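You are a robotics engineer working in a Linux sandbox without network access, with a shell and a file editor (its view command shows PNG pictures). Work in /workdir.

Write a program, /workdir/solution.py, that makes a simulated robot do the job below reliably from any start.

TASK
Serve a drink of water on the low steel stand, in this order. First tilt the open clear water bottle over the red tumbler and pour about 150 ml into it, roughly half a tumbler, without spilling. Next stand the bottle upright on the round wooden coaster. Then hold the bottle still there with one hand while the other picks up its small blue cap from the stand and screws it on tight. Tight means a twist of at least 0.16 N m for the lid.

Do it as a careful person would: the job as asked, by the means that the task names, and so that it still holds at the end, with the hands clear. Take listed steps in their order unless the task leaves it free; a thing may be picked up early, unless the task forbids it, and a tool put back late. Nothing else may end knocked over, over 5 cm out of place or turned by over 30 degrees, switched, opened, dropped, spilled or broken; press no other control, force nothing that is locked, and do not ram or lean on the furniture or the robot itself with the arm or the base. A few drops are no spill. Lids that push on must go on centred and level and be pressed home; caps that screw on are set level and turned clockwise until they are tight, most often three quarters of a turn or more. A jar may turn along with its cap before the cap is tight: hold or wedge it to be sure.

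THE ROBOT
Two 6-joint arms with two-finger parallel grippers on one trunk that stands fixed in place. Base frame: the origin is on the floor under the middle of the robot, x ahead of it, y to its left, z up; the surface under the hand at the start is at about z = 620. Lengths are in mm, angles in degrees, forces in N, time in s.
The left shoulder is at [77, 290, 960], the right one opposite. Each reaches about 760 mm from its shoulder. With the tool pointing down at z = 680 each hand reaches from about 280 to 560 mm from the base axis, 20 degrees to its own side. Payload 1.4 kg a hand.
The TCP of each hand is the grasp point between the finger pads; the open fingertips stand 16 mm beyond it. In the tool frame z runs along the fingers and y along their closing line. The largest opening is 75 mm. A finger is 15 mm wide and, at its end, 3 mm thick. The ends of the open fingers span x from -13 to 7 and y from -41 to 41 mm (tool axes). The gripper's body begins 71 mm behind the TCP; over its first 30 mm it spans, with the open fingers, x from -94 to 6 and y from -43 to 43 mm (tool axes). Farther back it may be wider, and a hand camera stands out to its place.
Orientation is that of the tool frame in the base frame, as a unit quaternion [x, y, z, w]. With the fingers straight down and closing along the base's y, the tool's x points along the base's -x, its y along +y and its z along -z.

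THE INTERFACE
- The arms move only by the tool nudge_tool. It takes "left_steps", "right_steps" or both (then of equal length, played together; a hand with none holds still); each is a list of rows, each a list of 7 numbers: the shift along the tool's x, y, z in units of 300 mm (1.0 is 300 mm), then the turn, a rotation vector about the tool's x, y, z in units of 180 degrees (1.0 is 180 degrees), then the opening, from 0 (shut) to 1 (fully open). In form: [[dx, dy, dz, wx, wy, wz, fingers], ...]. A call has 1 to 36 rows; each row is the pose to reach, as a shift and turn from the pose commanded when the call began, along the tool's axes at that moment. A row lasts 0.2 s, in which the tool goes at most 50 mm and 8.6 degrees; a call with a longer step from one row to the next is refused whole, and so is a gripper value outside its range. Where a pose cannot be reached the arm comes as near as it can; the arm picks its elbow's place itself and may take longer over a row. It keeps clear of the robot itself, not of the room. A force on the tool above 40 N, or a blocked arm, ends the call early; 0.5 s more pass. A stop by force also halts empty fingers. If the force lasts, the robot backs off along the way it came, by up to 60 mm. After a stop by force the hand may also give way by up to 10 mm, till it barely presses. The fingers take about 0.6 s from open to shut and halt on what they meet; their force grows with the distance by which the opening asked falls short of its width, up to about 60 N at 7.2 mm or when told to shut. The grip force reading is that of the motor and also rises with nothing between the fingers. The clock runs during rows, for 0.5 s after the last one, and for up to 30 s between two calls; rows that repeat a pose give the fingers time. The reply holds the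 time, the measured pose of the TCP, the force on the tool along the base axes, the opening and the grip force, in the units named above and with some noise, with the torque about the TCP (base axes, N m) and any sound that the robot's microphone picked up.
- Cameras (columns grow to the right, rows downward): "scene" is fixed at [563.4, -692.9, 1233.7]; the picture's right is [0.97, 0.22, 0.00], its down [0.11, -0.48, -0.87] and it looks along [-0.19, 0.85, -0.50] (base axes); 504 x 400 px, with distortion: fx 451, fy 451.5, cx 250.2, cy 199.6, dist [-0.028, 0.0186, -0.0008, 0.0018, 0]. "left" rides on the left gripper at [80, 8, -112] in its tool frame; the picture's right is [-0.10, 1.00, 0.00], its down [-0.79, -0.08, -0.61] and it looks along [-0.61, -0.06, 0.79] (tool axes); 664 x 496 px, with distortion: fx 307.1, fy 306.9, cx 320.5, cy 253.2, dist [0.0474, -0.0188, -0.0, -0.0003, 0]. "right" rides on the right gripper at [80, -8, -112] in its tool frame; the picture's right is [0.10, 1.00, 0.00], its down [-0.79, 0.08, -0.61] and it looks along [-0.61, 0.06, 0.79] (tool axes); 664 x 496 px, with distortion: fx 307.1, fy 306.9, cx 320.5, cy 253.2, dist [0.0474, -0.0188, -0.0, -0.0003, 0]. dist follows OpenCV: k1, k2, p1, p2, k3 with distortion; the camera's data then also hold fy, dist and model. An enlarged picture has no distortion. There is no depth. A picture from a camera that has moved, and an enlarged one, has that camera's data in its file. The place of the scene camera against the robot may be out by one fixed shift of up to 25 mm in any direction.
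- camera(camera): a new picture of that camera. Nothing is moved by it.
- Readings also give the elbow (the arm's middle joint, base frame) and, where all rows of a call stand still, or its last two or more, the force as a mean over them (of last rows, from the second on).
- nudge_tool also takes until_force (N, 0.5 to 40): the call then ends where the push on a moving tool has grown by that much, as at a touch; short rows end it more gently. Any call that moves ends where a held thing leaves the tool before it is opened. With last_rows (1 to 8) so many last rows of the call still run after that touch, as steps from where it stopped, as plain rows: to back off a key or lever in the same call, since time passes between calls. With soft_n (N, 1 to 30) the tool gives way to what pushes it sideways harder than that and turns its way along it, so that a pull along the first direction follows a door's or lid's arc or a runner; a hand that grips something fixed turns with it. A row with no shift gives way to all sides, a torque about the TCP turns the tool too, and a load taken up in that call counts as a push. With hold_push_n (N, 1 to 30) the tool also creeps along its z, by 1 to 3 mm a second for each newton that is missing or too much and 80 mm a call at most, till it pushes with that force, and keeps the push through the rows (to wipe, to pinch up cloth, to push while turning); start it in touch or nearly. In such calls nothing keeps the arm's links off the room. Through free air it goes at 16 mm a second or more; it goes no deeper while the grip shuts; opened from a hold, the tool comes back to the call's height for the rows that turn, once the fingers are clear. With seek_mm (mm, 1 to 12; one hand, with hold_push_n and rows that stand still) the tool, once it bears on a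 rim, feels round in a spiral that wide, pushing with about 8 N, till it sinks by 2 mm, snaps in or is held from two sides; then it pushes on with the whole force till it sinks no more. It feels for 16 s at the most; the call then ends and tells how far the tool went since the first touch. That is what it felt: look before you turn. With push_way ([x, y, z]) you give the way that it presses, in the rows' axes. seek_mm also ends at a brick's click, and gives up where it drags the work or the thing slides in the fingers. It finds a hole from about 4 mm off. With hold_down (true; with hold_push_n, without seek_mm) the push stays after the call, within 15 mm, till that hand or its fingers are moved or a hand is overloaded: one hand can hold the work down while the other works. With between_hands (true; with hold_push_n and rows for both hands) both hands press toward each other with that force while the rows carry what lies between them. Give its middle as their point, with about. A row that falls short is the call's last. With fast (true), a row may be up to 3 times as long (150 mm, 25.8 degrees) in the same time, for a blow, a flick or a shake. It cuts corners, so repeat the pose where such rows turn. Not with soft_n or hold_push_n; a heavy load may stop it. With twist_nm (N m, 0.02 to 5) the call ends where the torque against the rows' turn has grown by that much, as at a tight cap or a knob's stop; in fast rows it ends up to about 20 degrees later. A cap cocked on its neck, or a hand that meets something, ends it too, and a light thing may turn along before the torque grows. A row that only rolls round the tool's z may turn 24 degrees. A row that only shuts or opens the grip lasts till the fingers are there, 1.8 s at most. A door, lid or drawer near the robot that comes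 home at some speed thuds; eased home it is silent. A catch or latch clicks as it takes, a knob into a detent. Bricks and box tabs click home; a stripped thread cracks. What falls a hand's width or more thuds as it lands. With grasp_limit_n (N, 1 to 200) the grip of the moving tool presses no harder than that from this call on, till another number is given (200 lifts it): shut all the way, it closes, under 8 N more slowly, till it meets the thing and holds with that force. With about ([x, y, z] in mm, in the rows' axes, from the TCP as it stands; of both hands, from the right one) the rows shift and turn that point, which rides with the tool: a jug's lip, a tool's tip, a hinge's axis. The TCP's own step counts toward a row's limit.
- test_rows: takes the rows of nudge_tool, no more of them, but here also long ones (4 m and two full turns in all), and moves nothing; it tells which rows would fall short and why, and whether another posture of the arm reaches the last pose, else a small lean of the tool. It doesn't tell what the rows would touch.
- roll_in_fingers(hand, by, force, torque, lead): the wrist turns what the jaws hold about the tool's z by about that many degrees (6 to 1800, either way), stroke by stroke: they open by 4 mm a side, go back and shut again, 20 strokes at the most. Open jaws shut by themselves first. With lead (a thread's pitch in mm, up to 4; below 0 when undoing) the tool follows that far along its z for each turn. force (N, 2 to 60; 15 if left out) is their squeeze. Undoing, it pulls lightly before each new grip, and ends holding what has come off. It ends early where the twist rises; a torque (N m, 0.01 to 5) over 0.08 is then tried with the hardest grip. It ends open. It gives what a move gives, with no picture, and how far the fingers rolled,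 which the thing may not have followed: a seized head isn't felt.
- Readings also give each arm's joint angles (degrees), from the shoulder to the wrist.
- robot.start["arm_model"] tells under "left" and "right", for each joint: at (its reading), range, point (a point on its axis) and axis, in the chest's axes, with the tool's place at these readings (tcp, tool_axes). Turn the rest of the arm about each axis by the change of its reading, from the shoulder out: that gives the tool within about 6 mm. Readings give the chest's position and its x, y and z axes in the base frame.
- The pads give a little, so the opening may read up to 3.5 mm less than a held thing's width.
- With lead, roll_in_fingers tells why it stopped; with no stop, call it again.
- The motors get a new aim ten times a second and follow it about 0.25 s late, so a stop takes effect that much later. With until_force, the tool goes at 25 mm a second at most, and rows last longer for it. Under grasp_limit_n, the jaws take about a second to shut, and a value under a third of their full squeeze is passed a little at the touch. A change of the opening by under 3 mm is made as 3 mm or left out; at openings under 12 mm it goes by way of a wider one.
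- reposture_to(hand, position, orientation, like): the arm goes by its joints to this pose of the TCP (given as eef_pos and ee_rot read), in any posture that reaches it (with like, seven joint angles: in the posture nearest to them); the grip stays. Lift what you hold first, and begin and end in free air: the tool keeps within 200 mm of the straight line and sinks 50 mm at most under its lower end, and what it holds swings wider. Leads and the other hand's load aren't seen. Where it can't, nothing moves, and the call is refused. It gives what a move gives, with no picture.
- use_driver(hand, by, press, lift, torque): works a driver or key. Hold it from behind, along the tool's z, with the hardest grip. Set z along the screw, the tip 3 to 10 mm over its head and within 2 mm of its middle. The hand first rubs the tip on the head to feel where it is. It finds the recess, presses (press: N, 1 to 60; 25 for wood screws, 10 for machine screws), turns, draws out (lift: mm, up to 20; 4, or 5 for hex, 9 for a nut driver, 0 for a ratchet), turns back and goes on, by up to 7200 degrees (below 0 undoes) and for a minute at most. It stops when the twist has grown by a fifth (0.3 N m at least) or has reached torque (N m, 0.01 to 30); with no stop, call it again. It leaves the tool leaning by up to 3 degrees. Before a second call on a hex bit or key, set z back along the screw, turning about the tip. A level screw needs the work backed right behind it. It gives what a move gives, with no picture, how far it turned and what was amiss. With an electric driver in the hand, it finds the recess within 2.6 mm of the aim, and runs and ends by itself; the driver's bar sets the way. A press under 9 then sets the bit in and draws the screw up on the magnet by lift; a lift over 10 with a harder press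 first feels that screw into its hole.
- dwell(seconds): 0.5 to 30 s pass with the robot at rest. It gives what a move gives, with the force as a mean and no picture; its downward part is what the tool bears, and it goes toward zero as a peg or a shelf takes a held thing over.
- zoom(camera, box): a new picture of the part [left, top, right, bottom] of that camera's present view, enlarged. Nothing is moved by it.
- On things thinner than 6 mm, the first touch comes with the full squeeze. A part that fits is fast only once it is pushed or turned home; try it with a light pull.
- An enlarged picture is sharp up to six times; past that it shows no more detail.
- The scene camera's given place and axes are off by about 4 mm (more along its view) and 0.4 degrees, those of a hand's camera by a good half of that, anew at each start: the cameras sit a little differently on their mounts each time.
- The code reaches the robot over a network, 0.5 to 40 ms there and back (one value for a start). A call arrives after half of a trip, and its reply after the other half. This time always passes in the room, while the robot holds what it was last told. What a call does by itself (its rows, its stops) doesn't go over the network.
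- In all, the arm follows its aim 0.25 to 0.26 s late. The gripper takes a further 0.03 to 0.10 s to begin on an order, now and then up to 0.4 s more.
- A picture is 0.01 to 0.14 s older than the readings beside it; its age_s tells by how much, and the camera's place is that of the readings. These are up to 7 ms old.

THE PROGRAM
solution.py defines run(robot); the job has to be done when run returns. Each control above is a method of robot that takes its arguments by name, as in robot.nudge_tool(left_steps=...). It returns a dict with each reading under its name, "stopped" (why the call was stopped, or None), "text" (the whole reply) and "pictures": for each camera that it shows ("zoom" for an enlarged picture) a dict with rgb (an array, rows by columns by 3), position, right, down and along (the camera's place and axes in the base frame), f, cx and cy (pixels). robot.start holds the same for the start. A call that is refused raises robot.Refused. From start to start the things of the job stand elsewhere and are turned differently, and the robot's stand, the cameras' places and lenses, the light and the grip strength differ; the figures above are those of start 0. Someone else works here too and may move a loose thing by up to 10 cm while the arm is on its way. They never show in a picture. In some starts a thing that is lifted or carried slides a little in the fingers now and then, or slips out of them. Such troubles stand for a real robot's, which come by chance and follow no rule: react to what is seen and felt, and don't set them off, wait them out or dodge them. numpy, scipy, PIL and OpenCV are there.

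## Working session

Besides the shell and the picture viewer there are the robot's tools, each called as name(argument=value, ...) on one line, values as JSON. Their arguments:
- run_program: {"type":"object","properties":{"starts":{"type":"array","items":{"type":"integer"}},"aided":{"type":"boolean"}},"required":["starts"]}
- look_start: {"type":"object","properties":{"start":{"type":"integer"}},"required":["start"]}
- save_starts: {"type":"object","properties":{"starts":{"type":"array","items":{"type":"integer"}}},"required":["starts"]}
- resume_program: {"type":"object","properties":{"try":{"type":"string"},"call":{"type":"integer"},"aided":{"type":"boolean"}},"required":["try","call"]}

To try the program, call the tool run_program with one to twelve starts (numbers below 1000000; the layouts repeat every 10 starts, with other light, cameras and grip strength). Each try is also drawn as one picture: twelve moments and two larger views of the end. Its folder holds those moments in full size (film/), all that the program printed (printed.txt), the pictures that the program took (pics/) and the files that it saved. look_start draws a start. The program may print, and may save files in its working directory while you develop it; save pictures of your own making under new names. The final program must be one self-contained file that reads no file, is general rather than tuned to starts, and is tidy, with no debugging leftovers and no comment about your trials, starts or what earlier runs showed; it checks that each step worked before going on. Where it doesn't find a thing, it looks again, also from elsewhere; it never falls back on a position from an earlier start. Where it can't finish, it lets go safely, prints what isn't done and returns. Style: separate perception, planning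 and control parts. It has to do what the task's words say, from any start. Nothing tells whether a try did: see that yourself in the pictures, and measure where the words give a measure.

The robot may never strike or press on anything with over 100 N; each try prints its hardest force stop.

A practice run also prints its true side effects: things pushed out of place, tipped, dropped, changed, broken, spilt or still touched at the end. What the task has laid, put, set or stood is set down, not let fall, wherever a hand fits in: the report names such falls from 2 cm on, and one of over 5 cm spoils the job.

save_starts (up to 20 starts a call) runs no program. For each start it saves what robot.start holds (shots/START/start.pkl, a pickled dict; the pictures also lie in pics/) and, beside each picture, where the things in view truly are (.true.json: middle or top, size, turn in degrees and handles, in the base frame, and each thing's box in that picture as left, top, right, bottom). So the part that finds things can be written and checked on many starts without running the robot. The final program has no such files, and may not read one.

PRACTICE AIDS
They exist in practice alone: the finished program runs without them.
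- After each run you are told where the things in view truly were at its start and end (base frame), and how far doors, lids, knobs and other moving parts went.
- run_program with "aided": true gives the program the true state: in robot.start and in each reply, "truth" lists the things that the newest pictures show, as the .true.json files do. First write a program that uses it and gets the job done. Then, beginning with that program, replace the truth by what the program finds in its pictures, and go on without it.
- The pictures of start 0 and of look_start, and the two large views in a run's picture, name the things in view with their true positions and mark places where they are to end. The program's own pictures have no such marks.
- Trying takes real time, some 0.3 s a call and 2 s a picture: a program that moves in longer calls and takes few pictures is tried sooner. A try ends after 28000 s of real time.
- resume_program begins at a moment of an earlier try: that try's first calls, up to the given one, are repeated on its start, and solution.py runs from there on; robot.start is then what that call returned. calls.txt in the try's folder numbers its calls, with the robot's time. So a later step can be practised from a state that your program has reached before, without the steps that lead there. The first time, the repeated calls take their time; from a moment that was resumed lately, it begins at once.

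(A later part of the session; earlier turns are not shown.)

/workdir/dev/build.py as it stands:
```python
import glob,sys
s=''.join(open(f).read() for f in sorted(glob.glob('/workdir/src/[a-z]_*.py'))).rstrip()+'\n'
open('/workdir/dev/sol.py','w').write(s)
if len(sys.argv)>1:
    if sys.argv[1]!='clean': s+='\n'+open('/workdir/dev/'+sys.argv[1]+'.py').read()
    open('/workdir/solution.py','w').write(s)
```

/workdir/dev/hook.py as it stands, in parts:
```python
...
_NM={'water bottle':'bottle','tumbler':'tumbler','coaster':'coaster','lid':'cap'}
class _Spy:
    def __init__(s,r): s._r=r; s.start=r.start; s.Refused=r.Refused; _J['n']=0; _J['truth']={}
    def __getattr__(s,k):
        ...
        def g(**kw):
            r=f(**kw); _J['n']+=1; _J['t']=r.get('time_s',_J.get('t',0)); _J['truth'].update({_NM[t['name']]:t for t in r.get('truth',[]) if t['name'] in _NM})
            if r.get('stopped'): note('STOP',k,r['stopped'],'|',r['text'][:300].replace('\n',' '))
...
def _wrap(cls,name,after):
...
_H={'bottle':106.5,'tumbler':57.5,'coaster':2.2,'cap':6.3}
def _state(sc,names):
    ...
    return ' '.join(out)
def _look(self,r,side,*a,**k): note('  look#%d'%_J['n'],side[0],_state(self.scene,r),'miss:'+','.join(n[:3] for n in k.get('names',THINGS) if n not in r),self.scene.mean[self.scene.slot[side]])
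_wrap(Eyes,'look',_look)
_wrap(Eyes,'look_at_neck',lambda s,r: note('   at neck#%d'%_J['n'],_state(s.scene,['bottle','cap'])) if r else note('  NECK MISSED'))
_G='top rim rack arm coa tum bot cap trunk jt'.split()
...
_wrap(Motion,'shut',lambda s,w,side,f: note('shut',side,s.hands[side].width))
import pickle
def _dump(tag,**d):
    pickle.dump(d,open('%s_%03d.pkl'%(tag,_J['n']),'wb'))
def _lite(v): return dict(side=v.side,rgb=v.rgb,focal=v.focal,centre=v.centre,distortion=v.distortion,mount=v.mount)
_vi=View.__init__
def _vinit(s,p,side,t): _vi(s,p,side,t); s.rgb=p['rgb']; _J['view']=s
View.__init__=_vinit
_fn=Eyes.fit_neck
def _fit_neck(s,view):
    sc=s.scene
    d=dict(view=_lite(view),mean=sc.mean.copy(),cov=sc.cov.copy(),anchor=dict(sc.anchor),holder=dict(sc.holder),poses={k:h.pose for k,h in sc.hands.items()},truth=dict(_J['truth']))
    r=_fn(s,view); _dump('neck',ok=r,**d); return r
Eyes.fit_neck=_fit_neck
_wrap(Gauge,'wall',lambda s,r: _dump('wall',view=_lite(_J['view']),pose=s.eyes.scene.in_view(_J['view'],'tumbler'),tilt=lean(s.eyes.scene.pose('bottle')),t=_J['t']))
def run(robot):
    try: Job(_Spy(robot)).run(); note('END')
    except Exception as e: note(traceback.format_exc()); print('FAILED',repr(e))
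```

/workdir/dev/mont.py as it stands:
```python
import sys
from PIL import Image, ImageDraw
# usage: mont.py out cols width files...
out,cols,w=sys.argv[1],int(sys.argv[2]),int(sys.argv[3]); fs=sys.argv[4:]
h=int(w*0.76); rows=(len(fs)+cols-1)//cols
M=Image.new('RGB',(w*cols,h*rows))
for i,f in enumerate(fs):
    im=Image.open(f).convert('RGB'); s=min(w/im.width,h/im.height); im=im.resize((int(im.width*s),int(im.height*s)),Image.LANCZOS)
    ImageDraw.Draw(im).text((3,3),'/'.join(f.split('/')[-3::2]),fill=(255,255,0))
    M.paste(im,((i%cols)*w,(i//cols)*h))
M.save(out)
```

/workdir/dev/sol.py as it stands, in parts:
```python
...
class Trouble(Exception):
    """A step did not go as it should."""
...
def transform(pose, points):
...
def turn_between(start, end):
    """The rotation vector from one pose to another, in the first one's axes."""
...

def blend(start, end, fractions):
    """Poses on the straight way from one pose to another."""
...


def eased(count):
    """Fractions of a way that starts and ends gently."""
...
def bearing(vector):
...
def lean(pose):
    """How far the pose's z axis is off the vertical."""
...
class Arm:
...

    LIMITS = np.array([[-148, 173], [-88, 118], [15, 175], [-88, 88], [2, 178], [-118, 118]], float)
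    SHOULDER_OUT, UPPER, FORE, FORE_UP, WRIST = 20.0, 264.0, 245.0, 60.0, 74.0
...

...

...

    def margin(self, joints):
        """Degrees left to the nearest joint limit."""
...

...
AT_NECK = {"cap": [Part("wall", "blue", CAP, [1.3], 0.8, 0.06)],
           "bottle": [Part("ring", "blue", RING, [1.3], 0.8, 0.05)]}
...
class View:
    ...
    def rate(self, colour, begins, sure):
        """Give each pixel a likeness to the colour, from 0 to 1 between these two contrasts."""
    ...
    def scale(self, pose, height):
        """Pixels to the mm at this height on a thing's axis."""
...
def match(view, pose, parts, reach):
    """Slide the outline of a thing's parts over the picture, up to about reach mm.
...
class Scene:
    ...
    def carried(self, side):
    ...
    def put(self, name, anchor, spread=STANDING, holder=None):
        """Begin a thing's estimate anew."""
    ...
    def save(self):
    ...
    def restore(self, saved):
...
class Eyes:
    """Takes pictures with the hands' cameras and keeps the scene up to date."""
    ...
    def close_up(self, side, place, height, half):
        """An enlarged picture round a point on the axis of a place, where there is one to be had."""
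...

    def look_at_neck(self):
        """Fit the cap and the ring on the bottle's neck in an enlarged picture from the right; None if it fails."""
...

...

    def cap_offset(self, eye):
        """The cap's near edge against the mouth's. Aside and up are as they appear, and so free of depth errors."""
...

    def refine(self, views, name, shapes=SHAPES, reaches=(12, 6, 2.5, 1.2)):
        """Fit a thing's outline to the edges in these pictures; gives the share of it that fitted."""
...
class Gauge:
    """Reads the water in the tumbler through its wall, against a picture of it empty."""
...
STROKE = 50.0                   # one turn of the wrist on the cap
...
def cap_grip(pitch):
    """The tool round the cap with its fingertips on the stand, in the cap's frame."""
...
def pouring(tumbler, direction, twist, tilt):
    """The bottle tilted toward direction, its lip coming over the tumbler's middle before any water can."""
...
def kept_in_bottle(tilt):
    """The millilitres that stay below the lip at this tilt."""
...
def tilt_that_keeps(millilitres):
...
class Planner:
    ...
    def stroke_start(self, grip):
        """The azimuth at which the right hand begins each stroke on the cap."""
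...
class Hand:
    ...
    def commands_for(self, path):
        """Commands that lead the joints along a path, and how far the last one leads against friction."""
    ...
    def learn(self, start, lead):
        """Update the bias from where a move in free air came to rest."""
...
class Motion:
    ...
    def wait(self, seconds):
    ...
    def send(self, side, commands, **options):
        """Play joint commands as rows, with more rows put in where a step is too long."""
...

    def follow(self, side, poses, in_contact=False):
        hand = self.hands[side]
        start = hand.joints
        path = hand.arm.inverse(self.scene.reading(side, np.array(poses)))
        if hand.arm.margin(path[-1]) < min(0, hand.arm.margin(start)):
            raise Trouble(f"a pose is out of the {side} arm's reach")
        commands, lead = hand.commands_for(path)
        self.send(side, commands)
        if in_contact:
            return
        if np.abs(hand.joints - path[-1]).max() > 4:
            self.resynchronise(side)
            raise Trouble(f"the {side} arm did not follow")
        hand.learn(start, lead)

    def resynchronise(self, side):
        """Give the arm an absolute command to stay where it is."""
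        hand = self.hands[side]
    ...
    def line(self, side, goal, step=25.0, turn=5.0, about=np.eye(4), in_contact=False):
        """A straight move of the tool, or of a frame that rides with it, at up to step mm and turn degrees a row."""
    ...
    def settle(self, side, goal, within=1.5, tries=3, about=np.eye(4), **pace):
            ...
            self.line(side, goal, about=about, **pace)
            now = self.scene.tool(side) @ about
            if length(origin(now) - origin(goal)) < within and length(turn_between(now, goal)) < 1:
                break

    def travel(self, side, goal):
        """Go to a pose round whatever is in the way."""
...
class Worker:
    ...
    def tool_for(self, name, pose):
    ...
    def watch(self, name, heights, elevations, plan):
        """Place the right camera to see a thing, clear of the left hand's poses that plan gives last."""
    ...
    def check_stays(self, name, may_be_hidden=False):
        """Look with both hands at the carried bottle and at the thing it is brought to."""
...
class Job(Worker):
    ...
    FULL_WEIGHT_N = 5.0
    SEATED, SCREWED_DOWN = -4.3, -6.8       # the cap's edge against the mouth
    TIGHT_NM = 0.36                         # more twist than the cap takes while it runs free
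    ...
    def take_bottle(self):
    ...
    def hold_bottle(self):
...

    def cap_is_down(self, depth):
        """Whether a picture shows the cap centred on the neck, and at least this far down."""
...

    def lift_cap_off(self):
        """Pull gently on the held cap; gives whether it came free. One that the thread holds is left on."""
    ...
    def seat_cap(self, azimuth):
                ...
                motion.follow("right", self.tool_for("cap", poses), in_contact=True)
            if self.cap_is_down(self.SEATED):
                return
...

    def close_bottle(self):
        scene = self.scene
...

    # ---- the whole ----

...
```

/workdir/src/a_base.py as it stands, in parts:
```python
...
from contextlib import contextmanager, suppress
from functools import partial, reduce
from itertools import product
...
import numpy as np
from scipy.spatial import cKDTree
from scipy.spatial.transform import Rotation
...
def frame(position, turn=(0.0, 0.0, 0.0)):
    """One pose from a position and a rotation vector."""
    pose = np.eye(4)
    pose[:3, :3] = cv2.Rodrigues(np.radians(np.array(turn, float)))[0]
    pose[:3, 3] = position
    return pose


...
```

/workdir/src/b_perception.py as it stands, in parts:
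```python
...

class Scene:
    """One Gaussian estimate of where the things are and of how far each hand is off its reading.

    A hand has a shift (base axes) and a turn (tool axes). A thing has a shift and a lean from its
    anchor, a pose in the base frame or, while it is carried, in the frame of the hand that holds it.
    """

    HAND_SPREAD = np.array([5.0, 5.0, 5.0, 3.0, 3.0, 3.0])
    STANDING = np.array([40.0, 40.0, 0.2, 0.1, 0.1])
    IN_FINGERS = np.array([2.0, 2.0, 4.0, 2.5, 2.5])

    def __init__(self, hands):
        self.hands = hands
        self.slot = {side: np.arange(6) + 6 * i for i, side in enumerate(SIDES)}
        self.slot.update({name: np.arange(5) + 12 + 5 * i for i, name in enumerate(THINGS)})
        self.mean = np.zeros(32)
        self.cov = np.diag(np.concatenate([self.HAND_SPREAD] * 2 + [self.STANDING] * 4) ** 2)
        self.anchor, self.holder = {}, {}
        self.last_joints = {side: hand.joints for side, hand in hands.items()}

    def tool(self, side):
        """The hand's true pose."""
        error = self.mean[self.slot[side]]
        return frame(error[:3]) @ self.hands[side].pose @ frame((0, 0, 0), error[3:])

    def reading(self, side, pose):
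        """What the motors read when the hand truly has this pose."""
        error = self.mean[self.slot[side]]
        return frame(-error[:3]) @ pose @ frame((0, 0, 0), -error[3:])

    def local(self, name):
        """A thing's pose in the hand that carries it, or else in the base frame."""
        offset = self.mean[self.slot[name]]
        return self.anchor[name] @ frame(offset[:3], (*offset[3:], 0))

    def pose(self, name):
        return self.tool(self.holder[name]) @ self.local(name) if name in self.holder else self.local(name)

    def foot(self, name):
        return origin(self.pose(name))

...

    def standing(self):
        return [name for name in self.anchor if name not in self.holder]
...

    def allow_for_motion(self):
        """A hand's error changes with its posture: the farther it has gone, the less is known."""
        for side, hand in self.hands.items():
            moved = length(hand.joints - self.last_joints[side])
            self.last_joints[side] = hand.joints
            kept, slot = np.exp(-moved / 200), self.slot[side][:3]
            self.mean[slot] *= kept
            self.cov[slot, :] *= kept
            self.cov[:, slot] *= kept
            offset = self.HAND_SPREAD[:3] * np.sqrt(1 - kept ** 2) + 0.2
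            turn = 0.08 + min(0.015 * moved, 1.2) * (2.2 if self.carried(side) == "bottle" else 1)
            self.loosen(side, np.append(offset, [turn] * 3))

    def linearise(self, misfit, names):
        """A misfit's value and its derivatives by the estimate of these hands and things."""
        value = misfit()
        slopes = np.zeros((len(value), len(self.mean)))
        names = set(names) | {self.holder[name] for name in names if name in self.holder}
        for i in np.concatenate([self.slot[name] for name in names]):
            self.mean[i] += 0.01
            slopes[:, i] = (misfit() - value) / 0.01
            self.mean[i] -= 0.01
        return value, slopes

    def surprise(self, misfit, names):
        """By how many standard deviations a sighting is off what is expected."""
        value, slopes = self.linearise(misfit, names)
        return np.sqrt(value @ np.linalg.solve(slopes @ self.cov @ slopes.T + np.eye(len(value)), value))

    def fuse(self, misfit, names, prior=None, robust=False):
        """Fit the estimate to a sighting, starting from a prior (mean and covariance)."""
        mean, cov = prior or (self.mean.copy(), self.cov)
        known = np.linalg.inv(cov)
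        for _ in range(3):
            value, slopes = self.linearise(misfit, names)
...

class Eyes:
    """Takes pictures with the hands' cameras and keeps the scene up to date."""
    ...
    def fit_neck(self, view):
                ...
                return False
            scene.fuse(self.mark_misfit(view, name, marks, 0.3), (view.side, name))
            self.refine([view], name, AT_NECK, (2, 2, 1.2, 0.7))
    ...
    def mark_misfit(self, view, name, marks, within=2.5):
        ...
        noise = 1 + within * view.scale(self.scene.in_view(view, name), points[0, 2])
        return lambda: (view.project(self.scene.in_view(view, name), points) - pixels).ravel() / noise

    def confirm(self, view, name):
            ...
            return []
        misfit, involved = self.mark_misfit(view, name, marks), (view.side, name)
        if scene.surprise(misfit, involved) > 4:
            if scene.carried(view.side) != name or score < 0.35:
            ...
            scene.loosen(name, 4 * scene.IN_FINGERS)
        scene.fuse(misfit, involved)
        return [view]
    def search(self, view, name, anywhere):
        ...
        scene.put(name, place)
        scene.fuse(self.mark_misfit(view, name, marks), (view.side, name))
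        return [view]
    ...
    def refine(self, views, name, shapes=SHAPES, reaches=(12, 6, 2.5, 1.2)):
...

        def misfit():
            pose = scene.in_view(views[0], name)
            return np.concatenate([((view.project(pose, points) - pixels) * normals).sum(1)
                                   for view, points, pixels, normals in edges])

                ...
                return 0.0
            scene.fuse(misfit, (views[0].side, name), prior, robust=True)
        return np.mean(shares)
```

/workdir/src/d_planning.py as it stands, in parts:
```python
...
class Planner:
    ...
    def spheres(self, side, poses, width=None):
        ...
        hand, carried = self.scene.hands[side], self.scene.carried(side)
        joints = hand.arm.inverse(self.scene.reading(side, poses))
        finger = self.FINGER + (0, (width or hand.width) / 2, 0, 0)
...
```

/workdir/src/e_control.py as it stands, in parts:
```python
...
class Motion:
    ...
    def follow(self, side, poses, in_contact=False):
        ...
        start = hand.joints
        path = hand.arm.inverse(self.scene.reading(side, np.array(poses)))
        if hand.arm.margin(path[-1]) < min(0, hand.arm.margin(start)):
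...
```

View /tmp/m1.png

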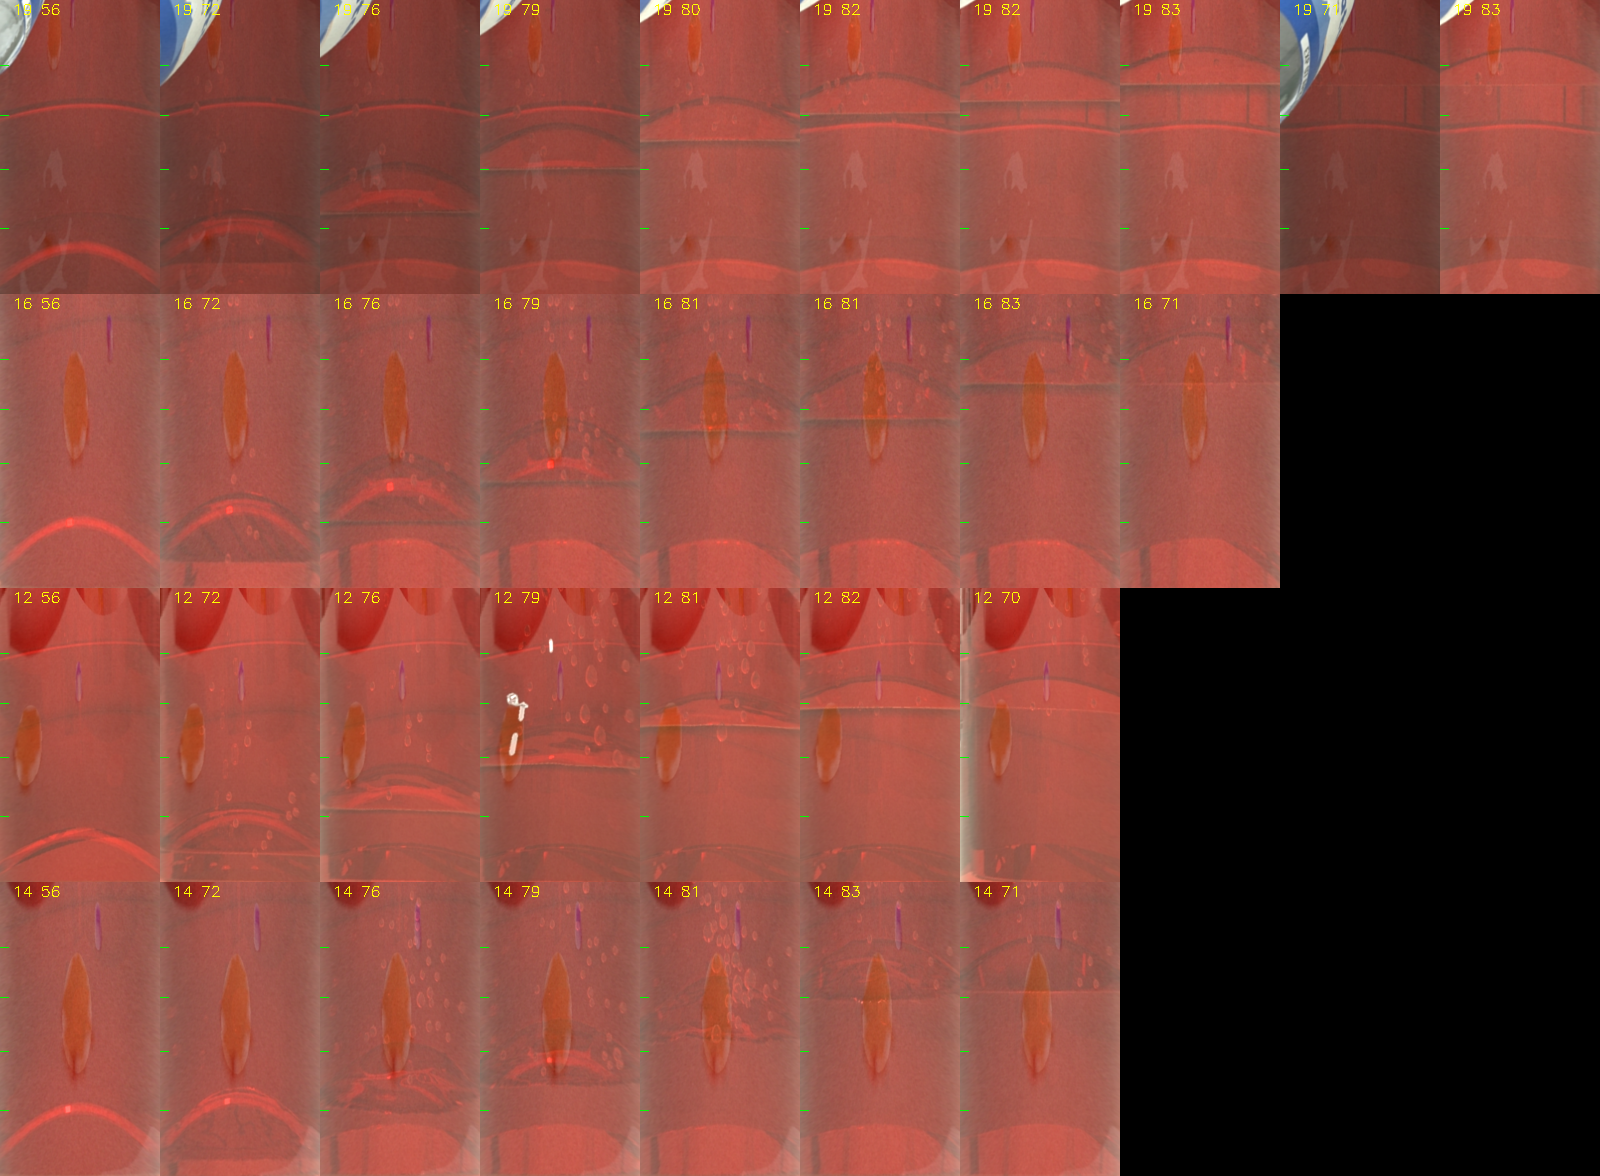

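```bash
cd /workdir && ls runs/033_start12/pics | grep png | sed -n '8,26p' | tr '\n' ' '; python3 dev/mont.py /tmp/m1.png 3 550 runs/033_start12/pics/{028_left,036_left,037_zoom,038_zoom,042_left,052_left}.png 2>&1 | tail -1; sed -n '28,40p' runs/033_start12/calls.txt;  sed -n '24,38p' runs/033_start14/calls.txt
```

```text
010_left.png 011_zoom.png 012_zoom.png 015_left.png 016_zoom.png 017_zoom.png 019_left.png 020_zoom.png 021_zoom.png 027_left.png 031_left.png 041_left.png 042_zoom.png 043_zoom.png 048_left.png 049_zoom.png 050_zoom.png 053_left.png 054_zoom.png FileNotFoundError: [Errno 2] No such file or directory: 'runs/033_start12/pics/028_left.png'
28 22.6 s camera
29 24.6 s nudge_tool
30 25.4 s reposture_to
31 26.1 s nudge_tool
32 27.6 s nudge_tool
33 30.0 s nudge_tool
34 31.1 s nudge_tool
35 33.3 s nudge_tool
36 33.3 s camera
37 33.4 s zoom
38 33.5 s zoom
39 35.5 s nudge_tool
40 36.2 s nudge_tool
24 20.6 s camera
25 21.4 s nudge_tool
26 22.1 s nudge_tool
27 23.9 s nudge_tool
28 24.6 s reposture_to
29 25.4 s reposture_to
30 26.1 s nudge_tool
31 27.5 s nudge_tool
32 30.2 s nudge_tool
33 31.3 s nudge_tool
34 33.4 s nudge_tool
35 33.4 s camera
36 33.5 s zoom
37 33.5 s zoom
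38 35.3 s nudge_tool
```

```bash
cd /workdir && python3 dev/mont.py /tmp/m1.png 4 420 runs/033_start12/pics/{031_left,041_left,042_zoom,043_zoom,048_left,049_zoom,053_left,054_zoom}.png
```

```text
(no output)
```

View /tmp/m1.png

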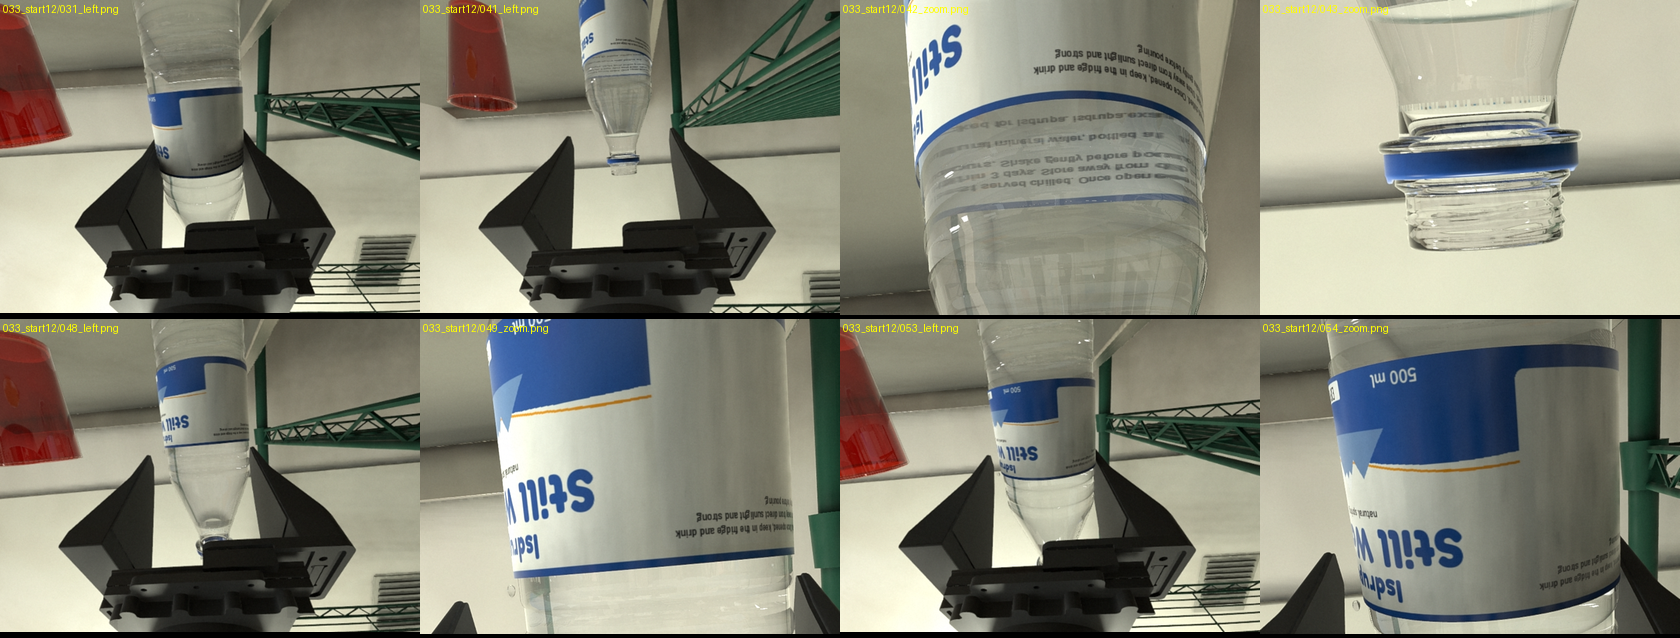

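```bash
cd /workdir && df -h . | tail -1 && cp -r src src_v2 && python3 - <<'E'
import re
def sub(f,a,b,n=1):
    s=open(f).read(); assert s.count(a)>=1,(f,a); s=s.replace(a,b) if n==0 else s.replace(a,b,n); open(f,'w').write(s)
A='src/a_base.py'; B='src/b_perception.py'; D='src/d_planning.py'; E='src/e_control.py'
sub(A,'''    """One pose from a position and a rotation vector."""
    pose = np.eye(4)
    pose[:3, :3] = cv2.Rodrigues(np.radians(np.array(turn, float)))[0]
    pose[:3, 3] = position
    return pose
''','''    """A pose from a position and a rotation vector."""
    pose = shift(*np.moveaxis(np.asarray(position, float), -1, 0))
    pose[..., :3, :3] = Rotation.from_rotvec(turn, degrees=True).as_matrix()
    return pose
''')
s=open(B).read()
i=s.index('class Scene:'); j=s.index('    def standing(self):')
s=s[:i]+'''class Scene:
    """One Gaussian estimate of where the things are and of how far each arm is off its readings.

    An arm's share of it is the lasting offsets of its joints, their play, a shift of the whole arm, and a
    shift and a turn of its camera. A thing's is a shift and a lean from its anchor, which is a pose in the
    base frame or, while the thing is carried, in the frame of the hand that holds it.
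    """

    OFFSETS, PLAY, SHIFT, CAMERA = np.split(np.arange(21), (6, 12, 15))
    ARM = np.concatenate([(0.5, 0.6, 0.6, 3.0, 2.5, 3.5), (0.15, 0.15, 0.15, 0.4, 0.3, 0.3),
                          (3.5, 3.5, 3.5), (2.2, 2.2, 2.2, 0.25, 0.25, 0.25)])
    TRUE_AT = np.array([0.0, 45, 90, 45, 90, 0])    # the posture at which the shift makes up for the wrist's offsets
    STANDING = np.array([40.0, 40.0, 0.2, 0.1, 0.1])
    IN_FINGERS = np.array([2.0, 2.0, 4.0, 2.5, 2.5])

    def __init__(self, hands):
        self.hands = hands
        spreads = {side: np.diag(self.ARM) for side in SIDES} | {name: np.diag(self.STANDING) for name in THINGS}
        for side, hand in hands.items():
            spreads[side][self.SHIFT, 3:6] = -hand.arm.jacobian(self.TRUE_AT)[:3, 3:] * self.ARM[3:6]
        self.cov = block_diag(*(spread @ spread.T for spread in spreads.values()))
        self.mean = np.zeros(len(self.cov))
        ends = np.cumsum([len(spread) for spread in spreads.values()])
        self.slot = dict(zip(spreads, np.split(np.arange(ends[-1]), ends)))
        self.anchor, self.holder = {}, {}
        self.last_joints = {side: hand.joints for side, hand in hands.items()}

    def error(self, side, part):
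        return self.mean[..., self.slot[side][part]]

    def tool(self, side):
        """The hand's true pose."""
        joints = self.hands[side].joints + self.error(side, self.OFFSETS) + self.error(side, self.PLAY)
        return frame(self.error(side, self.SHIFT)) @ self.hands[side].arm.forward(joints)

    def joints_for(self, side, poses):
        """What the motors read when the hand truly has these poses."""
        joints = self.hands[side].arm.inverse(frame(-self.error(side, self.SHIFT)) @ poses)
        return joints - self.error(side, self.OFFSETS) - self.error(side, self.PLAY)

    def local(self, name):
        """A thing's pose in the hand that carries it, or else in the base frame."""
        x, y, z, roll, pitch = np.moveaxis(self.mean[..., self.slot[name]], -1, 0)
        return self.anchor[name] @ shift(x, y, z) @ spin(0, roll) @ spin(1, pitch)

    def pose(self, name):
        return self.tool(self.holder[name]) @ self.local(name) if name in self.holder else self.local(name)

    def foot(self, name):
        return origin(self.pose(name))

    def camera(self, view):
        return self.tool(view.side) @ view.mount @ frame(*np.split(self.error(view.side, self.CAMERA), 2, -1))

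    def in_view(self, view, name):
        return invert(self.camera(view)) @ self.pose(name)

'''+s[j:]
i=s.index('    def allow_for_motion(self):'); j=s.index('class Eyes:')
s=s[:i]+'''    def allow_for_motion(self):
        """The farther an arm has moved, the less is known of the play in its joints."""
        for side, hand in self.hands.items():
            kept, slot = 0.95 * np.exp(-length(hand.joints - self.last_joints[side]) / 30), self.slot[side][self.PLAY]
            self.last_joints[side] = hand.joints
            self.mean[slot] *= kept
            self.cov[slot, :] *= kept
            self.cov[:, slot] *= kept
            self.cov[slot, slot] += (1 - kept ** 2) * self.ARM[self.PLAY] ** 2

    def linearise(self, view, name, misfit):
        """The value of a misfit, which is a function of a thing's pose in a view, and its derivatives."""
        nudged = copy(self)
        nudged.mean = self.mean + 0.01 * np.eye(len(self.mean) + 1, len(self.mean), -1)
        values = misfit(nudged.in_view(view, name))
        return values[0], (values[1:] - values[0]).T / 0.01

    def surprise(self, view, name, misfit):
        """By how many standard deviations a sighting is off what is expected."""
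        value, slopes = self.linearise(view, name, misfit)
        return np.sqrt(value @ np.linalg.solve(slopes @ self.cov @ slopes.T + np.eye(len(value)), value))

    def fuse(self, view, name, misfit, prior=None, robust=False):
        """Fit the estimate to a sighting, starting from a prior (mean and covariance)."""
        mean, cov = prior or (self.mean, self.cov)
        known = np.linalg.inv(cov)
        for _ in range(3):
            value, slopes = self.linearise(view, name, misfit)
            weighted = slopes.T * (0.3 / (1 + value ** 2) if robust else 1)
            self.cov = np.linalg.inv(known + weighted @ slopes)
            self.mean = self.mean - self.cov @ (weighted @ value + known @ (self.mean - mean))


'''+s[j:]
open(B,'w').write(s)
sub(A,'from functools import','from copy import copy\nfrom functools import')
sub(A,'from scipy.spatial import cKDTree','from scipy.linalg import block_diag\nfrom scipy.spatial import cKDTree')
sub(B,'''            scene.fuse(self.mark_misfit(view, name, marks, 0.3), (view.side, name))''','''            scene.fuse(view, name, self.mark_misfit(view, name, marks, 0.3))''')
sub(B,'''        return lambda: (view.project(self.scene.in_view(view, name), points) - pixels).ravel() / noise''','''        return lambda poses: (view.project(poses, points) - pixels).reshape(len(poses), -1) / noise''')
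sub(B,'''        misfit, involved = self.mark_misfit(view, name, marks), (view.side, name)
        if scene.surprise(misfit, involved) > 4:''','''        misfit = self.mark_misfit(view, name, marks)
        if scene.surprise(view, name, misfit) > 4:''')
sub(B,'scene.fuse(misfit, involved)','scene.fuse(view, name, misfit)')
sub(B,'scene.fuse(self.mark_misfit(view, name, marks), (view.side, name))','scene.fuse(view, name, self.mark_misfit(view, name, marks))')
sub(B,'''        def misfit():
            pose = scene.in_view(views[0], name)
            return np.concatenate([((view.project(pose, points) - pixels) * normals).sum(1)
                                   for view, points, pixels, normals in edges])''','''        def misfit(poses):
            return np.hstack([((view.project(poses, points) - pixels) * normals).sum(-1)
                              for view, points, pixels, normals in edges])''')
sub(B,'scene.fuse(misfit, (views[0].side, name), prior, robust=True)','scene.fuse(views[0], name, misfit, prior, robust=True)')
sub(D,'joints = hand.arm.inverse(self.scene.reading(side, poses))','joints = self.scene.joints_for(side, poses)')
sub(E,'path = hand.arm.inverse(self.scene.reading(side, np.array(poses)))','path = self.scene.joints_for(side, np.array(poses))')
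E
grep -n "reading(" src/*.py; python3 dev/build.py; cat dev/t_find.py; python3 --version
```

```text
/dev/vda        252G  4.3G   77G   6% /
import sys,time,pickle,glob; sys.path.insert(0,'/workdir/dev')
from sol import *
import sol
np.set_printoptions(precision=1,suppress=True,linewidth=200)
NM={'water bottle':'bottle','tumbler':'tumbler','coaster':'coaster','lid':'cap'}
class H: pass
class Rb:
    def camera(s,camera): return {'pictures':{camera:s.pic}}
    def zoom(s,camera,box): return {'pictures':{'zoom':s.pic}}
for s in range(20):
    d=pickle.load(open(f'/workdir/shots/{s}/start.pkl','rb'))
    for h in SIDES:
        q=np.array(d[h+'_joint angles'])[[0,1,3,4,5,6]]; T=Arm(h).forward(q); assert length(origin(T)-d[h+'_eef_pos'])<1.5; assert np.abs(Arm(h).inverse(T)-q).max()<1e-6
for f in sorted(glob.glob('/workdir/runs/009_start*/data.pkl')):
    T,log=pickle.load(open(f,'rb')); T={NM[k]:v for k,v in T.items()}; print(f[-20:])
    for e in [log[i] for i in (0,-3,-2)]:
        hands={h:H() for h in SIDES}
        for h in SIDES: hands[h].joints=e['q']; hands[h].pose=Arm(h).forward(e['q'])
        sc=Scene(hands); r=Rb(); r.pic=e['pics'][0]; ey=Eyes(r,sc); t=time.time(); scores={}
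        o=ey.slide
        def sl(view,name,place):
            x=o(view,name,place)
            if not ey.behind_bottle(view,name,x[1]): scores.setdefault(name,[]).append((x[0],origin(x[1])))
            return x
        ey.slide=sl; sh={}; rf=ey.refine; ey.refine=lambda v,n: sh.setdefault(n,rf(v,n)); seen=ey.look(e['hand']); out=''
        for n in THINGS:
            S=scores.get(n,[]); 
            if n not in T: out+=f' {n[:3]} ?{max([a for a,p in S],default=0):.2f}'; continue
            good=max([a for a,p in S if length(p[:2]-T[n][:2])<70],default=0); bad=max([a for a,p in S if length(p[:2]-T[n][:2])>=70],default=0)
            out+=f' | {n[:3]} {max(good,bad):.2f} {sh.get(n,0):.2f}'+(('%4.0f%4.0f'%tuple(sc.foot(n)[:2]-T[n][:2])) if n in seen else '   -    ')
        print(' ',e['hand'][0],out,sc.mean[sc.slot[e['hand']]][3:],'%.1fs'%(time.time()-t))
Python 3.13.15
```

```bash
cd /workdir && cat > dev/ed.py <<'E'
def sub(f,a,b):
    f='/workdir/src/'+dict(a='a_base',b='b_perception',c='c_gauge',d='d_planning',e='e_control',f='f_job')[f]+'.py'
    s=open(f).read(); assert s.count(a)==1,(f,s.count(a),a); open(f,'w').write(s.replace(a,b))
def between(f,a,z,b):
    f='/workdir/src/'+dict(a='a_base',b='b_perception',c='c_gauge',d='d_planning',e='e_control',f='f_job')[f]+'.py'
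    s=open(f).read(); assert s.count(a)==1,(f,s.count(a),a); i=s.index(a); j=s.index(z,i) if z else len(s); open(f,'w').write(s[:i]+b+s[j:])
E
python3 - <<'E'
import sys; sys.path.insert(0,'/workdir/dev')
from ed import *
between('b','    def tool(self, side):','    def joints_for','''    def tool(self, side, joints=None):
        """The hand's true pose, as it is or when the motors read these joints."""
        hand, offsets = self.hands[side], self.error(side, self.OFFSETS) + self.error(side, self.PLAY)
        return frame(self.error(side, self.SHIFT)) @ hand.arm.forward(offsets + (hand.joints if joints is None else joints))

''')
between('b','    def fuse(self','\n\nclass Eyes','''    def fuse(self, view, name, misfit, prior=None, robust=False, alone=False):
        """Fit the estimate, or the thing's share alone, to a sighting, from a prior (mean and covariance)."""
        mean, cov = prior or (self.mean, self.cov)
        known, free = np.linalg.inv(cov), np.isin(range(len(mean)), self.slot[name]) | (not alone)
        for _ in range(3):
            value, slopes = self.linearise(view, name, misfit)
            weighted = (free * slopes).T * (0.3 / (1 + value ** 2) if robust else 1)
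            self.cov = np.linalg.inv(known + weighted @ (free * slopes))
            self.mean = self.mean - self.cov @ (weighted @ value + known @ (self.mean - mean))
''')
between('b','    def look_at_neck(self):','    def cap_offset','''    def look_at_neck(self, seated=False):
        """Fit the cap and the ring on the bottle's neck in an enlarged picture from the right; None if it fails."""
        scene = self.scene
        view, before = self.close_up("right", scene.pose("cap"), -10, 42), scene.save()
        if view and self.fit_neck(view, seated):
            return self.cap_offset(origin(scene.camera(view)))
        scene.restore(before)
        return None

    def fit_neck(self, view, seated):
        """The cap is told from the ring, which is of the same blue, by its thickness.

        A seated cap hides the ring's ends, so the ring is then taken to be as far away as the cap.
        """
        def fit(name, likeness):
            view.likeness["blue"] = likeness
            score, marks = match(view, scene.in_view(view, name), AT_NECK[name], 17)
            if score > 0.6:
                scene.fuse(view, name, self.mark_misfit(view, name, marks, 0.3), alone=True)
                self.refine([view], name, AT_NECK, (2, 2, 1.2, 0.7), alone=True)
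            return score > 0.6

        scene = self.scene
        view.rate("blue", *np.percentile(view.contrast["blue"], 97) * np.array([0.3, 0.6]))
        blue, thick = view.likeness["blue"], int(6.5 * view.scale(scene.in_view(view, "cap"), 0)) | 1
        cap = cv2.morphologyEx(blue, cv2.MORPH_OPEN, cv2.getStructuringElement(cv2.MORPH_ELLIPSE, (thick, thick)))
        scene.put("cap", scene.local("cap"), (4, 3, 3, 1, 1), scene.holder.get("cap"))
        if not fit("cap", cap):
            return False
        foot = np.append(scene.foot("cap" if seated else "bottle")[:2], scene.foot("bottle")[2])
        facing = shift(*foot) @ spin(2, bearing(origin(scene.camera(view)) - foot))
        scene.put("bottle", facing, (0.1 if seated else 4, 4, 3, 0.1, 0.1))
        return fit("bottle", blue - cap)

''')
sub('b','reaches=(12, 6, 2.5, 1.2)):','reaches=(12, 6, 2.5, 1.2), alone=False):')
sub('b','scene.fuse(views[0], name, misfit, prior, robust=True)','scene.fuse(views[0], name, misfit, prior, robust=True, alone=alone)')
sub('a','[-88, 118], [15, 175]','[-88, 118], [24, 175]')
between('e','    def follow(self','    def resynchronise','''    def follow(self, side, poses, in_contact=False):
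        """Lead the hand through these poses, or as near to them as its joints allow."""
        hand, start = self.hands[side], self.hands[side].joints
        path = hand.arm.within_limits(self.scene.joints_for(side, np.array(poses)))
        if not close(self.scene.tool(side, path[-1]), poses[-1], 10, 4):
            raise Trouble(f"a pose is out of the {side} arm's reach")
        commands, lead = hand.commands_for(path)
        self.send(side, commands)
        if in_contact:
            return
        if np.abs(hand.joints - path[-1]).max() > 4:
            note("NOFOLLOW", start, path[-1], hand.command, hand.joints, hand.bias, hand.arm.margin(path).min())
            self.resynchronise(side)
            raise Trouble(f"the {side} arm did not follow")
        hand.learn(start, lead)

''')
sub('e','''            now = self.scene.tool(side) @ about
            if length(origin(now) - origin(goal)) < within and length(turn_between(now, goal)) < 1:
                break''','''            if close(self.scene.tool(side) @ about, goal, within, 1):
                break''')
sub('a','''def blend(''','''def close(one, other, millimetres, degrees):
    return length(origin(one) - origin(other)) < millimetres and length(turn_between(one, other)) < degrees


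def blend(''')
sub('a','''    def margin(self''','''    def within_limits(self, joints):
        return np.clip(joints, self.LIMITS[:, 0] + 1, self.LIMITS[:, 1] - 1)

    def margin(self''')
E
grep -n "look_at_neck" src/*.py
```

```text
src/b_perception.py:347:    def look_at_neck(self, seated=False):
src/f_job.py:272:        offset = self.eyes.look_at_neck() or self.eyes.look_at_neck()
src/f_job.py:306:            self.eyes.look_at_neck()
src/f_job.py:308:            if not self.eyes.look_at_neck():
src/f_job.py:333:            seen = self.eyes.look_at_neck()
src/f_job.py:393:                if self.eyes.look_at_neck():
```

```bash
cd /workdir && python3 - <<'E'
import sys; sys.path.insert(0,'/workdir/dev')
from ed import *
between('f','    def cap_is_down(self','    def lift_cap_off','''    def cap_depth(self, seated):
        """How far a picture shows the cap down over the mouth; 0 unless it is centred on the neck."""
        offset = self.eyes.look_at_neck(seated) or self.eyes.look_at_neck(seated)
        note("neck", np.array(offset), lean(self.scene.pose("cap")))
        return -offset.up if offset and abs(offset.aside) < 2 and abs(offset.nearer) < 7 else 0.0

''')
sub('f','SEATED, SCREWED_DOWN = -4.3, -6.8       # the cap\'s edge against the mouth','SEATED, SCREWED_DOWN = 4.3, 6.8         # how far the cap\'s edge is below the mouth')
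sub('f','if self.cap_is_down(self.SEATED):','if self.cap_depth(seated=False) > self.SEATED:')
sub('f','seen = self.eyes.look_at_neck()\n','seen = self.eyes.look_at_neck(seated=True)\n')
sub('f','''                if self.eyes.look_at_neck():
                    continue''','''                if self.eyes.look_at_neck(seated=True):
                    continue''')
between('f','    def close_bottle(self):','    # ---- the whole','''    def unscrew_cap(self, azimuth, grip):
        """Turn the held cap back until it comes off."""
        for _ in range(8):
            pose = shift(*self.scene.foot("cap")) @ spin(2, azimuth)
            self.motion.line("right", pose, about=self.scene.local("cap"), in_contact=True)
            if self.lift_cap_off():
                return
            self.grip_cap_again(spin(2, azimuth - STROKE) @ grip)
        raise Trouble("the cap is jammed")

    def close_bottle(self):
        scene = self.scene
        if not scene.carried("right") and not self.cap_at_neck():
            self.hold_bottle()
            self.take_cap()
        self.hold_bottle()
        grip = cap_grip(lean(scene.tool("right")) - 90)
        azimuth, free_twists = self.planner.stroke_start(grip), []
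        for _ in range(16):
            if scene.carried("right"):
                self.seat_cap(azimuth)
            if not scene.carried("right"):
                self.grip_cap_again(spin(2, azimuth) @ grip)
            resisted, depth = self.turn_cap(azimuth, free_twists), self.cap_depth(seated=True)
            if resisted and depth < self.SCREWED_DOWN:
                self.unscrew_cap(azimuth, grip)
            elif depth > self.SEATED:
                self.leave_cap()
                if resisted:
                    return
        raise Trouble("the cap does not get tight")

''')
s=open('/workdir/dev/hook.py').read()
i=s.index("def _look("); j=s.index("_wrap(Eyes,'look_at_neck'")
s=s[:i]+'''import pickle
def _snap(sc): return dict(mean=sc.mean.copy(),cov=sc.cov.copy(),anchor=dict(sc.anchor),holder=dict(sc.holder),joints={k:h.joints for k,h in sc.hands.items()},last=dict(sc.last_joints))
_lk=Eyes.look
def _look(self,side,*a,**k):
    sc=self.scene; snap=_snap(sc); _J['pics']=[]; r=_lk(self,side,*a,**k); bad=any(n not in r for n in k.get('closely',()))
    for n in r:
        t=_J['truth'].get(n)
        if t: bad|=length(transform(sc.pose(n),[(0,0,_H[n])])[0]-t['centre'])>9 or abs(lean(sc.pose(n))-t['tilt'])>3
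    note('  look#%d'%_J['n'],side[0],_state(sc,r),'miss:'+','.join(n[:3] for n in k.get('names',THINGS) if n not in r),sc.error(side,sc.OFFSETS)[3:],sc.error(side,sc.PLAY)[3:5],'BAD' if bad else '')
    _dump('look',side=side,a=a,k=k,pics=[dict(p,rgb=cv2.imencode('.png',p['rgb'])[1]) for p in _J['pics']],truth=dict(_J['truth']),**snap)
    return r
Eyes.look=_look
'''+s[j:]
s=s.replace("_wrap(Eyes,'look_at_neck',lambda s,r: ","_wrap(Eyes,'look_at_neck',lambda s,r,*a,**k: ")
s=s.replace("def _vinit(s,p,side,t): _vi(s,p,side,t); s.rgb=p['rgb']; _J['view']=s","def _vinit(s,p,side,t): _vi(s,p,side,t); s.rgb=p['rgb']; _J['view']=s; _J.setdefault('pics',[]).append(p)")
i=s.index("def _fit_neck"); j=s.index("Eyes.fit_neck=")
s=s[:i]+'''def _fit_neck(s,view,seated):
    d=dict(view=_lite(view),seated=seated,truth=dict(_J['truth']),**_snap(s.scene))
    r=_fn(s,view,seated); _dump('neck',ok=r,**d); return r
'''+s[j:]
s=s.replace("_J['truth'].update({_NM[t['name']]:t for t in r.get('truth',[]) if t['name'] in _NM})","_truth(r)")
s=s.replace("class _Spy:",'''def _truth(r):
    for t in r.get('truth',[]):
        n=_NM.get(t['name'])
        if n:
            ref=_J.setdefault('ref',{}).setdefault(n,t['centre'])
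            if n not in _J['job'].scene.holder and length(np.subtract(ref,t['centre']))>1.5: note('MOVED',n,np.subtract(t['centre'],ref),'tilt',t['tilt']); _J['ref'][n]=t['centre']
            if n in _J['job'].scene.holder: _J['ref'][n]=t['centre']
            _J['truth'][n]=t
class _Spy:''')
s=s.replace("try: Job(_Spy(robot)).run(); note('END')","try: _J['job']=Job(_Spy(robot)); _J['job'].run(); note('END')")
s=s.replace("tilt=lean(s.eyes.scene.pose('bottle')),t=_J['t'])","tilt=lean(s.eyes.scene.pose('bottle')),t=_J['t'],truth=dict(_J['truth']))")
open('/workdir/dev/hook.py','w').write(s)
open('/workdir/dev/pourexp_body.py','w').write('''
def _pour(self):
    scene, motion = self.scene, self.motion
    def tilt_to(end, degrees_a_row):
        nonlocal tilt
        tilts = tilt + (end - tilt) * eased(max(2, int(1.5 * abs(end - tilt) / degrees_a_row)))
        motion.follow("left", self.tool_for("bottle", pouring(tumbler, direction, twist, tilts)))
        tilt = end
    def check_aim():
        nonlocal tumbler
        self.check_stays("tumbler")
        tumbler = scene.foot("tumbler")
    self.take_bottle()
    direction, twist, _ = self.watch("tumbler", (60, 30, 170), (18, 13, 24), self.planner.pour)
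    tumbler, tilt = scene.foot("tumbler"), 0.0
    motion.travel("left", self.tool_for("bottle", pouring(tumbler, direction, twist, tilt)))
    check_aim()
    for stage in (48, 56):
        tilt_to(stage, 3)
        check_aim()
    g = Gauge(self.eyes, "right"); k=0
    while tilt < 81.5:
        tilt_to(tilt_that_keeps(kept_in_bottle(tilt) - 10), 0.5); motion.wait(1); k+=1
        note('pour',tilt,lean(scene.pose('bottle')),*g.read())
        if k%5==0: check_aim()
    for _ in range(4): motion.wait(2); note('wait',*g.read())
    tilt_to(tilt - 12, 3); motion.wait(2); note('back',*g.read())
    tilt_to(0, 3)
Job.pour=_pour
''')
E
cat dev/hook.py dev/pourexp_body.py > dev/pourexp.py; python3 dev/build.py pourexp
```

```text
(no output)
```

run_program(starts=[3,5,8,12,14,16,19], aided=true)

```text
start 3: the program ran to its end; ended at 306 s after 280 calls; force stops 0; side effects: none; picture: runs/035_start3/film.png
truly, at the start (base frame, mm): water bottle middle [516.0, 154.0, 726.0], turned 179.0 degrees; tumbler middle [701.0, 43.0, 678.0], turned 167.0 degrees; coaster middle [422.0, -67.0, 622.0], turned -86.0 degrees; lid middle [609.0, -120.0, 626.0], turned 0.0 degrees
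truly, at the end (base frame, mm): water bottle middle [422.0, -65.0, 731.0], turned 141.0 degrees; tumbler middle [701.0, 43.0, 678.0], turned 167.0 degrees; coaster middle [421.0, -67.0, 622.0], turned -86.0 degrees; lid middle [422.0, -65.0, 835.0], turned -164.0 degrees
Done: the water is poured, and the bottle stands on the coaster with its cap tight.

start 5: the program ran to its end; ended at 141 s after 138 calls; force stops 0; side effects: none; picture: runs/035_start5/film.png
truly, at the start (base frame, mm): water bottle middle [489.0, 311.0, 726.0], turned -123.0 degrees; tumbler middle [747.0, 146.0, 678.0], turned 66.0 degrees; coaster middle [490.0, 110.0, 622.0], turned -76.0 degrees
truly, at the end (base frame, mm): water bottle middle [490.0, 310.0, 726.0], turned -134.0 degrees; tumbler middle [753.0, 145.0, 678.0], turned 65.0 degrees; coaster middle [490.0, 110.0, 622.0], turned -76.0 degrees; lid middle [600.0, -4.0, 626.0], turned 0.0 degrees
Trying again: the left arm did not follow.
Trying again: there is no room to pour.
Trying again: there is no room to pour.
Trying again: there is no room to pour.
Stopped: there is no room to pour. Not done: pouring the water, standing the bottle on the coaster, screwing the cap on, taking the hands away.

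start 8: the program ran to its end; ended at 309 s after 300 calls; force stops 0; side effects: none; picture: runs/035_start8/film.png
truly, at the start (base frame, mm): water bottle middle [393.0, 237.0, 726.0], turned -14.0 degrees; tumbler middle [430.0, 133.0, 678.0], turned -18.0 degrees; coaster middle [383.0, -23.0, 622.0], turned 170.0 degrees; lid middle [443.0, -170.0, 626.0], turned 0.0 degrees
truly, at the end (base frame, mm): water bottle middle [383.0, -23.0, 731.0], turned -129.0 degrees; tumbler middle [430.0, 133.0, 678.0], turned -18.0 degrees; coaster middle [381.0, -24.0, 622.0], turned 169.0 degrees; lid middle [383.0, -23.0, 835.0], turned 151.0 degrees
Trying again: the left arm did not follow.
Done: the water is poured, and the bottle stands on the coaster with its cap tight.

start 12: the program ran to its end; ended at 281 s after 267 calls; force stops 0; side effects: none; picture: runs/035_start12/film.png
truly, at the start (base frame, mm): water bottle middle [607.0, 301.0, 726.0], turned -9.0 degrees; tumbler middle [671.0, 116.0, 678.0], turned -64.0 degrees; coaster middle [502.0, 140.0, 622.0], turned 167.0 degrees; lid middle [550.0, -85.0, 626.0], turned 0.0 degrees
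truly, at the end (base frame, mm): water bottle middle [502.0, 142.0, 731.0], turned -72.0 degrees; tumbler middle [671.0, 116.0, 678.0], turned -64.0 degrees; coaster middle [500.0, 140.0, 622.0], turned 167.0 degrees; lid middle [502.0, 142.0, 835.0], turned 136.0 degrees
Done: the water is poured, and the bottle stands on the coaster with its cap tight.

start 14: the program ran to its end; ended at 339 s after 333 calls; force stops 0; side effects: none; picture: runs/035_start14/film.png
truly, at the start (base frame, mm): water bottle middle [623.0, 301.0, 726.0], turned -1.0 degrees; tumbler middle [610.0, 56.0, 678.0], turned 94.0 degrees; coaster middle [531.0, -70.0, 622.0], turned 23.0 degrees
truly, at the end (base frame, mm): water bottle middle [530.0, -70.0, 731.0], turned -68.0 degrees; tumbler middle [610.0, 56.0, 678.0], turned 94.0 degrees; coaster middle [530.0, -68.0, 622.0], turned 23.0 degrees; lid middle [530.0, -70.0, 835.0], turned 164.0 degrees
Trying again: the left arm was stopped: stopped in row 3 (left hand): the held thing left the tool; the commanded pose is now the measured one.
Done: the water is poured, and the bottle stands on the coaster with its cap tight.

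start 16: the program ran to its end; ended at 283 s after 278 calls; force stops 0; side effects: none; picture: runs/035_start16/film.png
truly, at the start (base frame, mm): water bottle middle [681.0, 161.0, 726.0], turned -70.0 degrees; tumbler middle [656.0, 59.0, 678.0], turned -169.0 degrees; coaster middle [557.0, -75.0, 622.0], turned -157.0 degrees
truly, at the end (base frame, mm): water bottle middle [558.0, -72.0, 731.0], turned -104.0 degrees; tumbler middle [656.0, 59.0, 678.0], turned -169.0 degrees; coaster middle [557.0, -74.0, 622.0], turned -157.0 degrees; lid middle [558.0, -72.0, 835.0], turned 147.0 degrees
Done: the water is poured, and the bottle stands on the coaster with its cap tight.

start 19: the program ran to its end; ended at 277 s after 251 calls; force stops 0; side effects: none; picture: runs/035_start19/film.png
truly, at the start (base frame, mm): water bottle middle [564.0, 117.0, 726.0], turned -1.0 degrees; tumbler middle [650.0, 216.0, 678.0], turned -44.0 degrees; coaster middle [442.0, -10.0, 622.0], turned 31.0 degrees; lid middle [550.0, -105.0, 626.0], turned 0.0 degrees
truly, at the end (base frame, mm): water bottle middle [446.0, -7.0, 731.0], turned -45.0 degrees; tumbler middle [650.0, 216.0, 678.0], turned -44.0 degrees; coaster middle [444.0, -8.0, 622.0], turned 31.0 degrees; lid middle [446.0, -7.0, 835.0], turned 174.0 degrees
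Done: the water is poured, and the bottle stands on the coaster with its cap tight.
```

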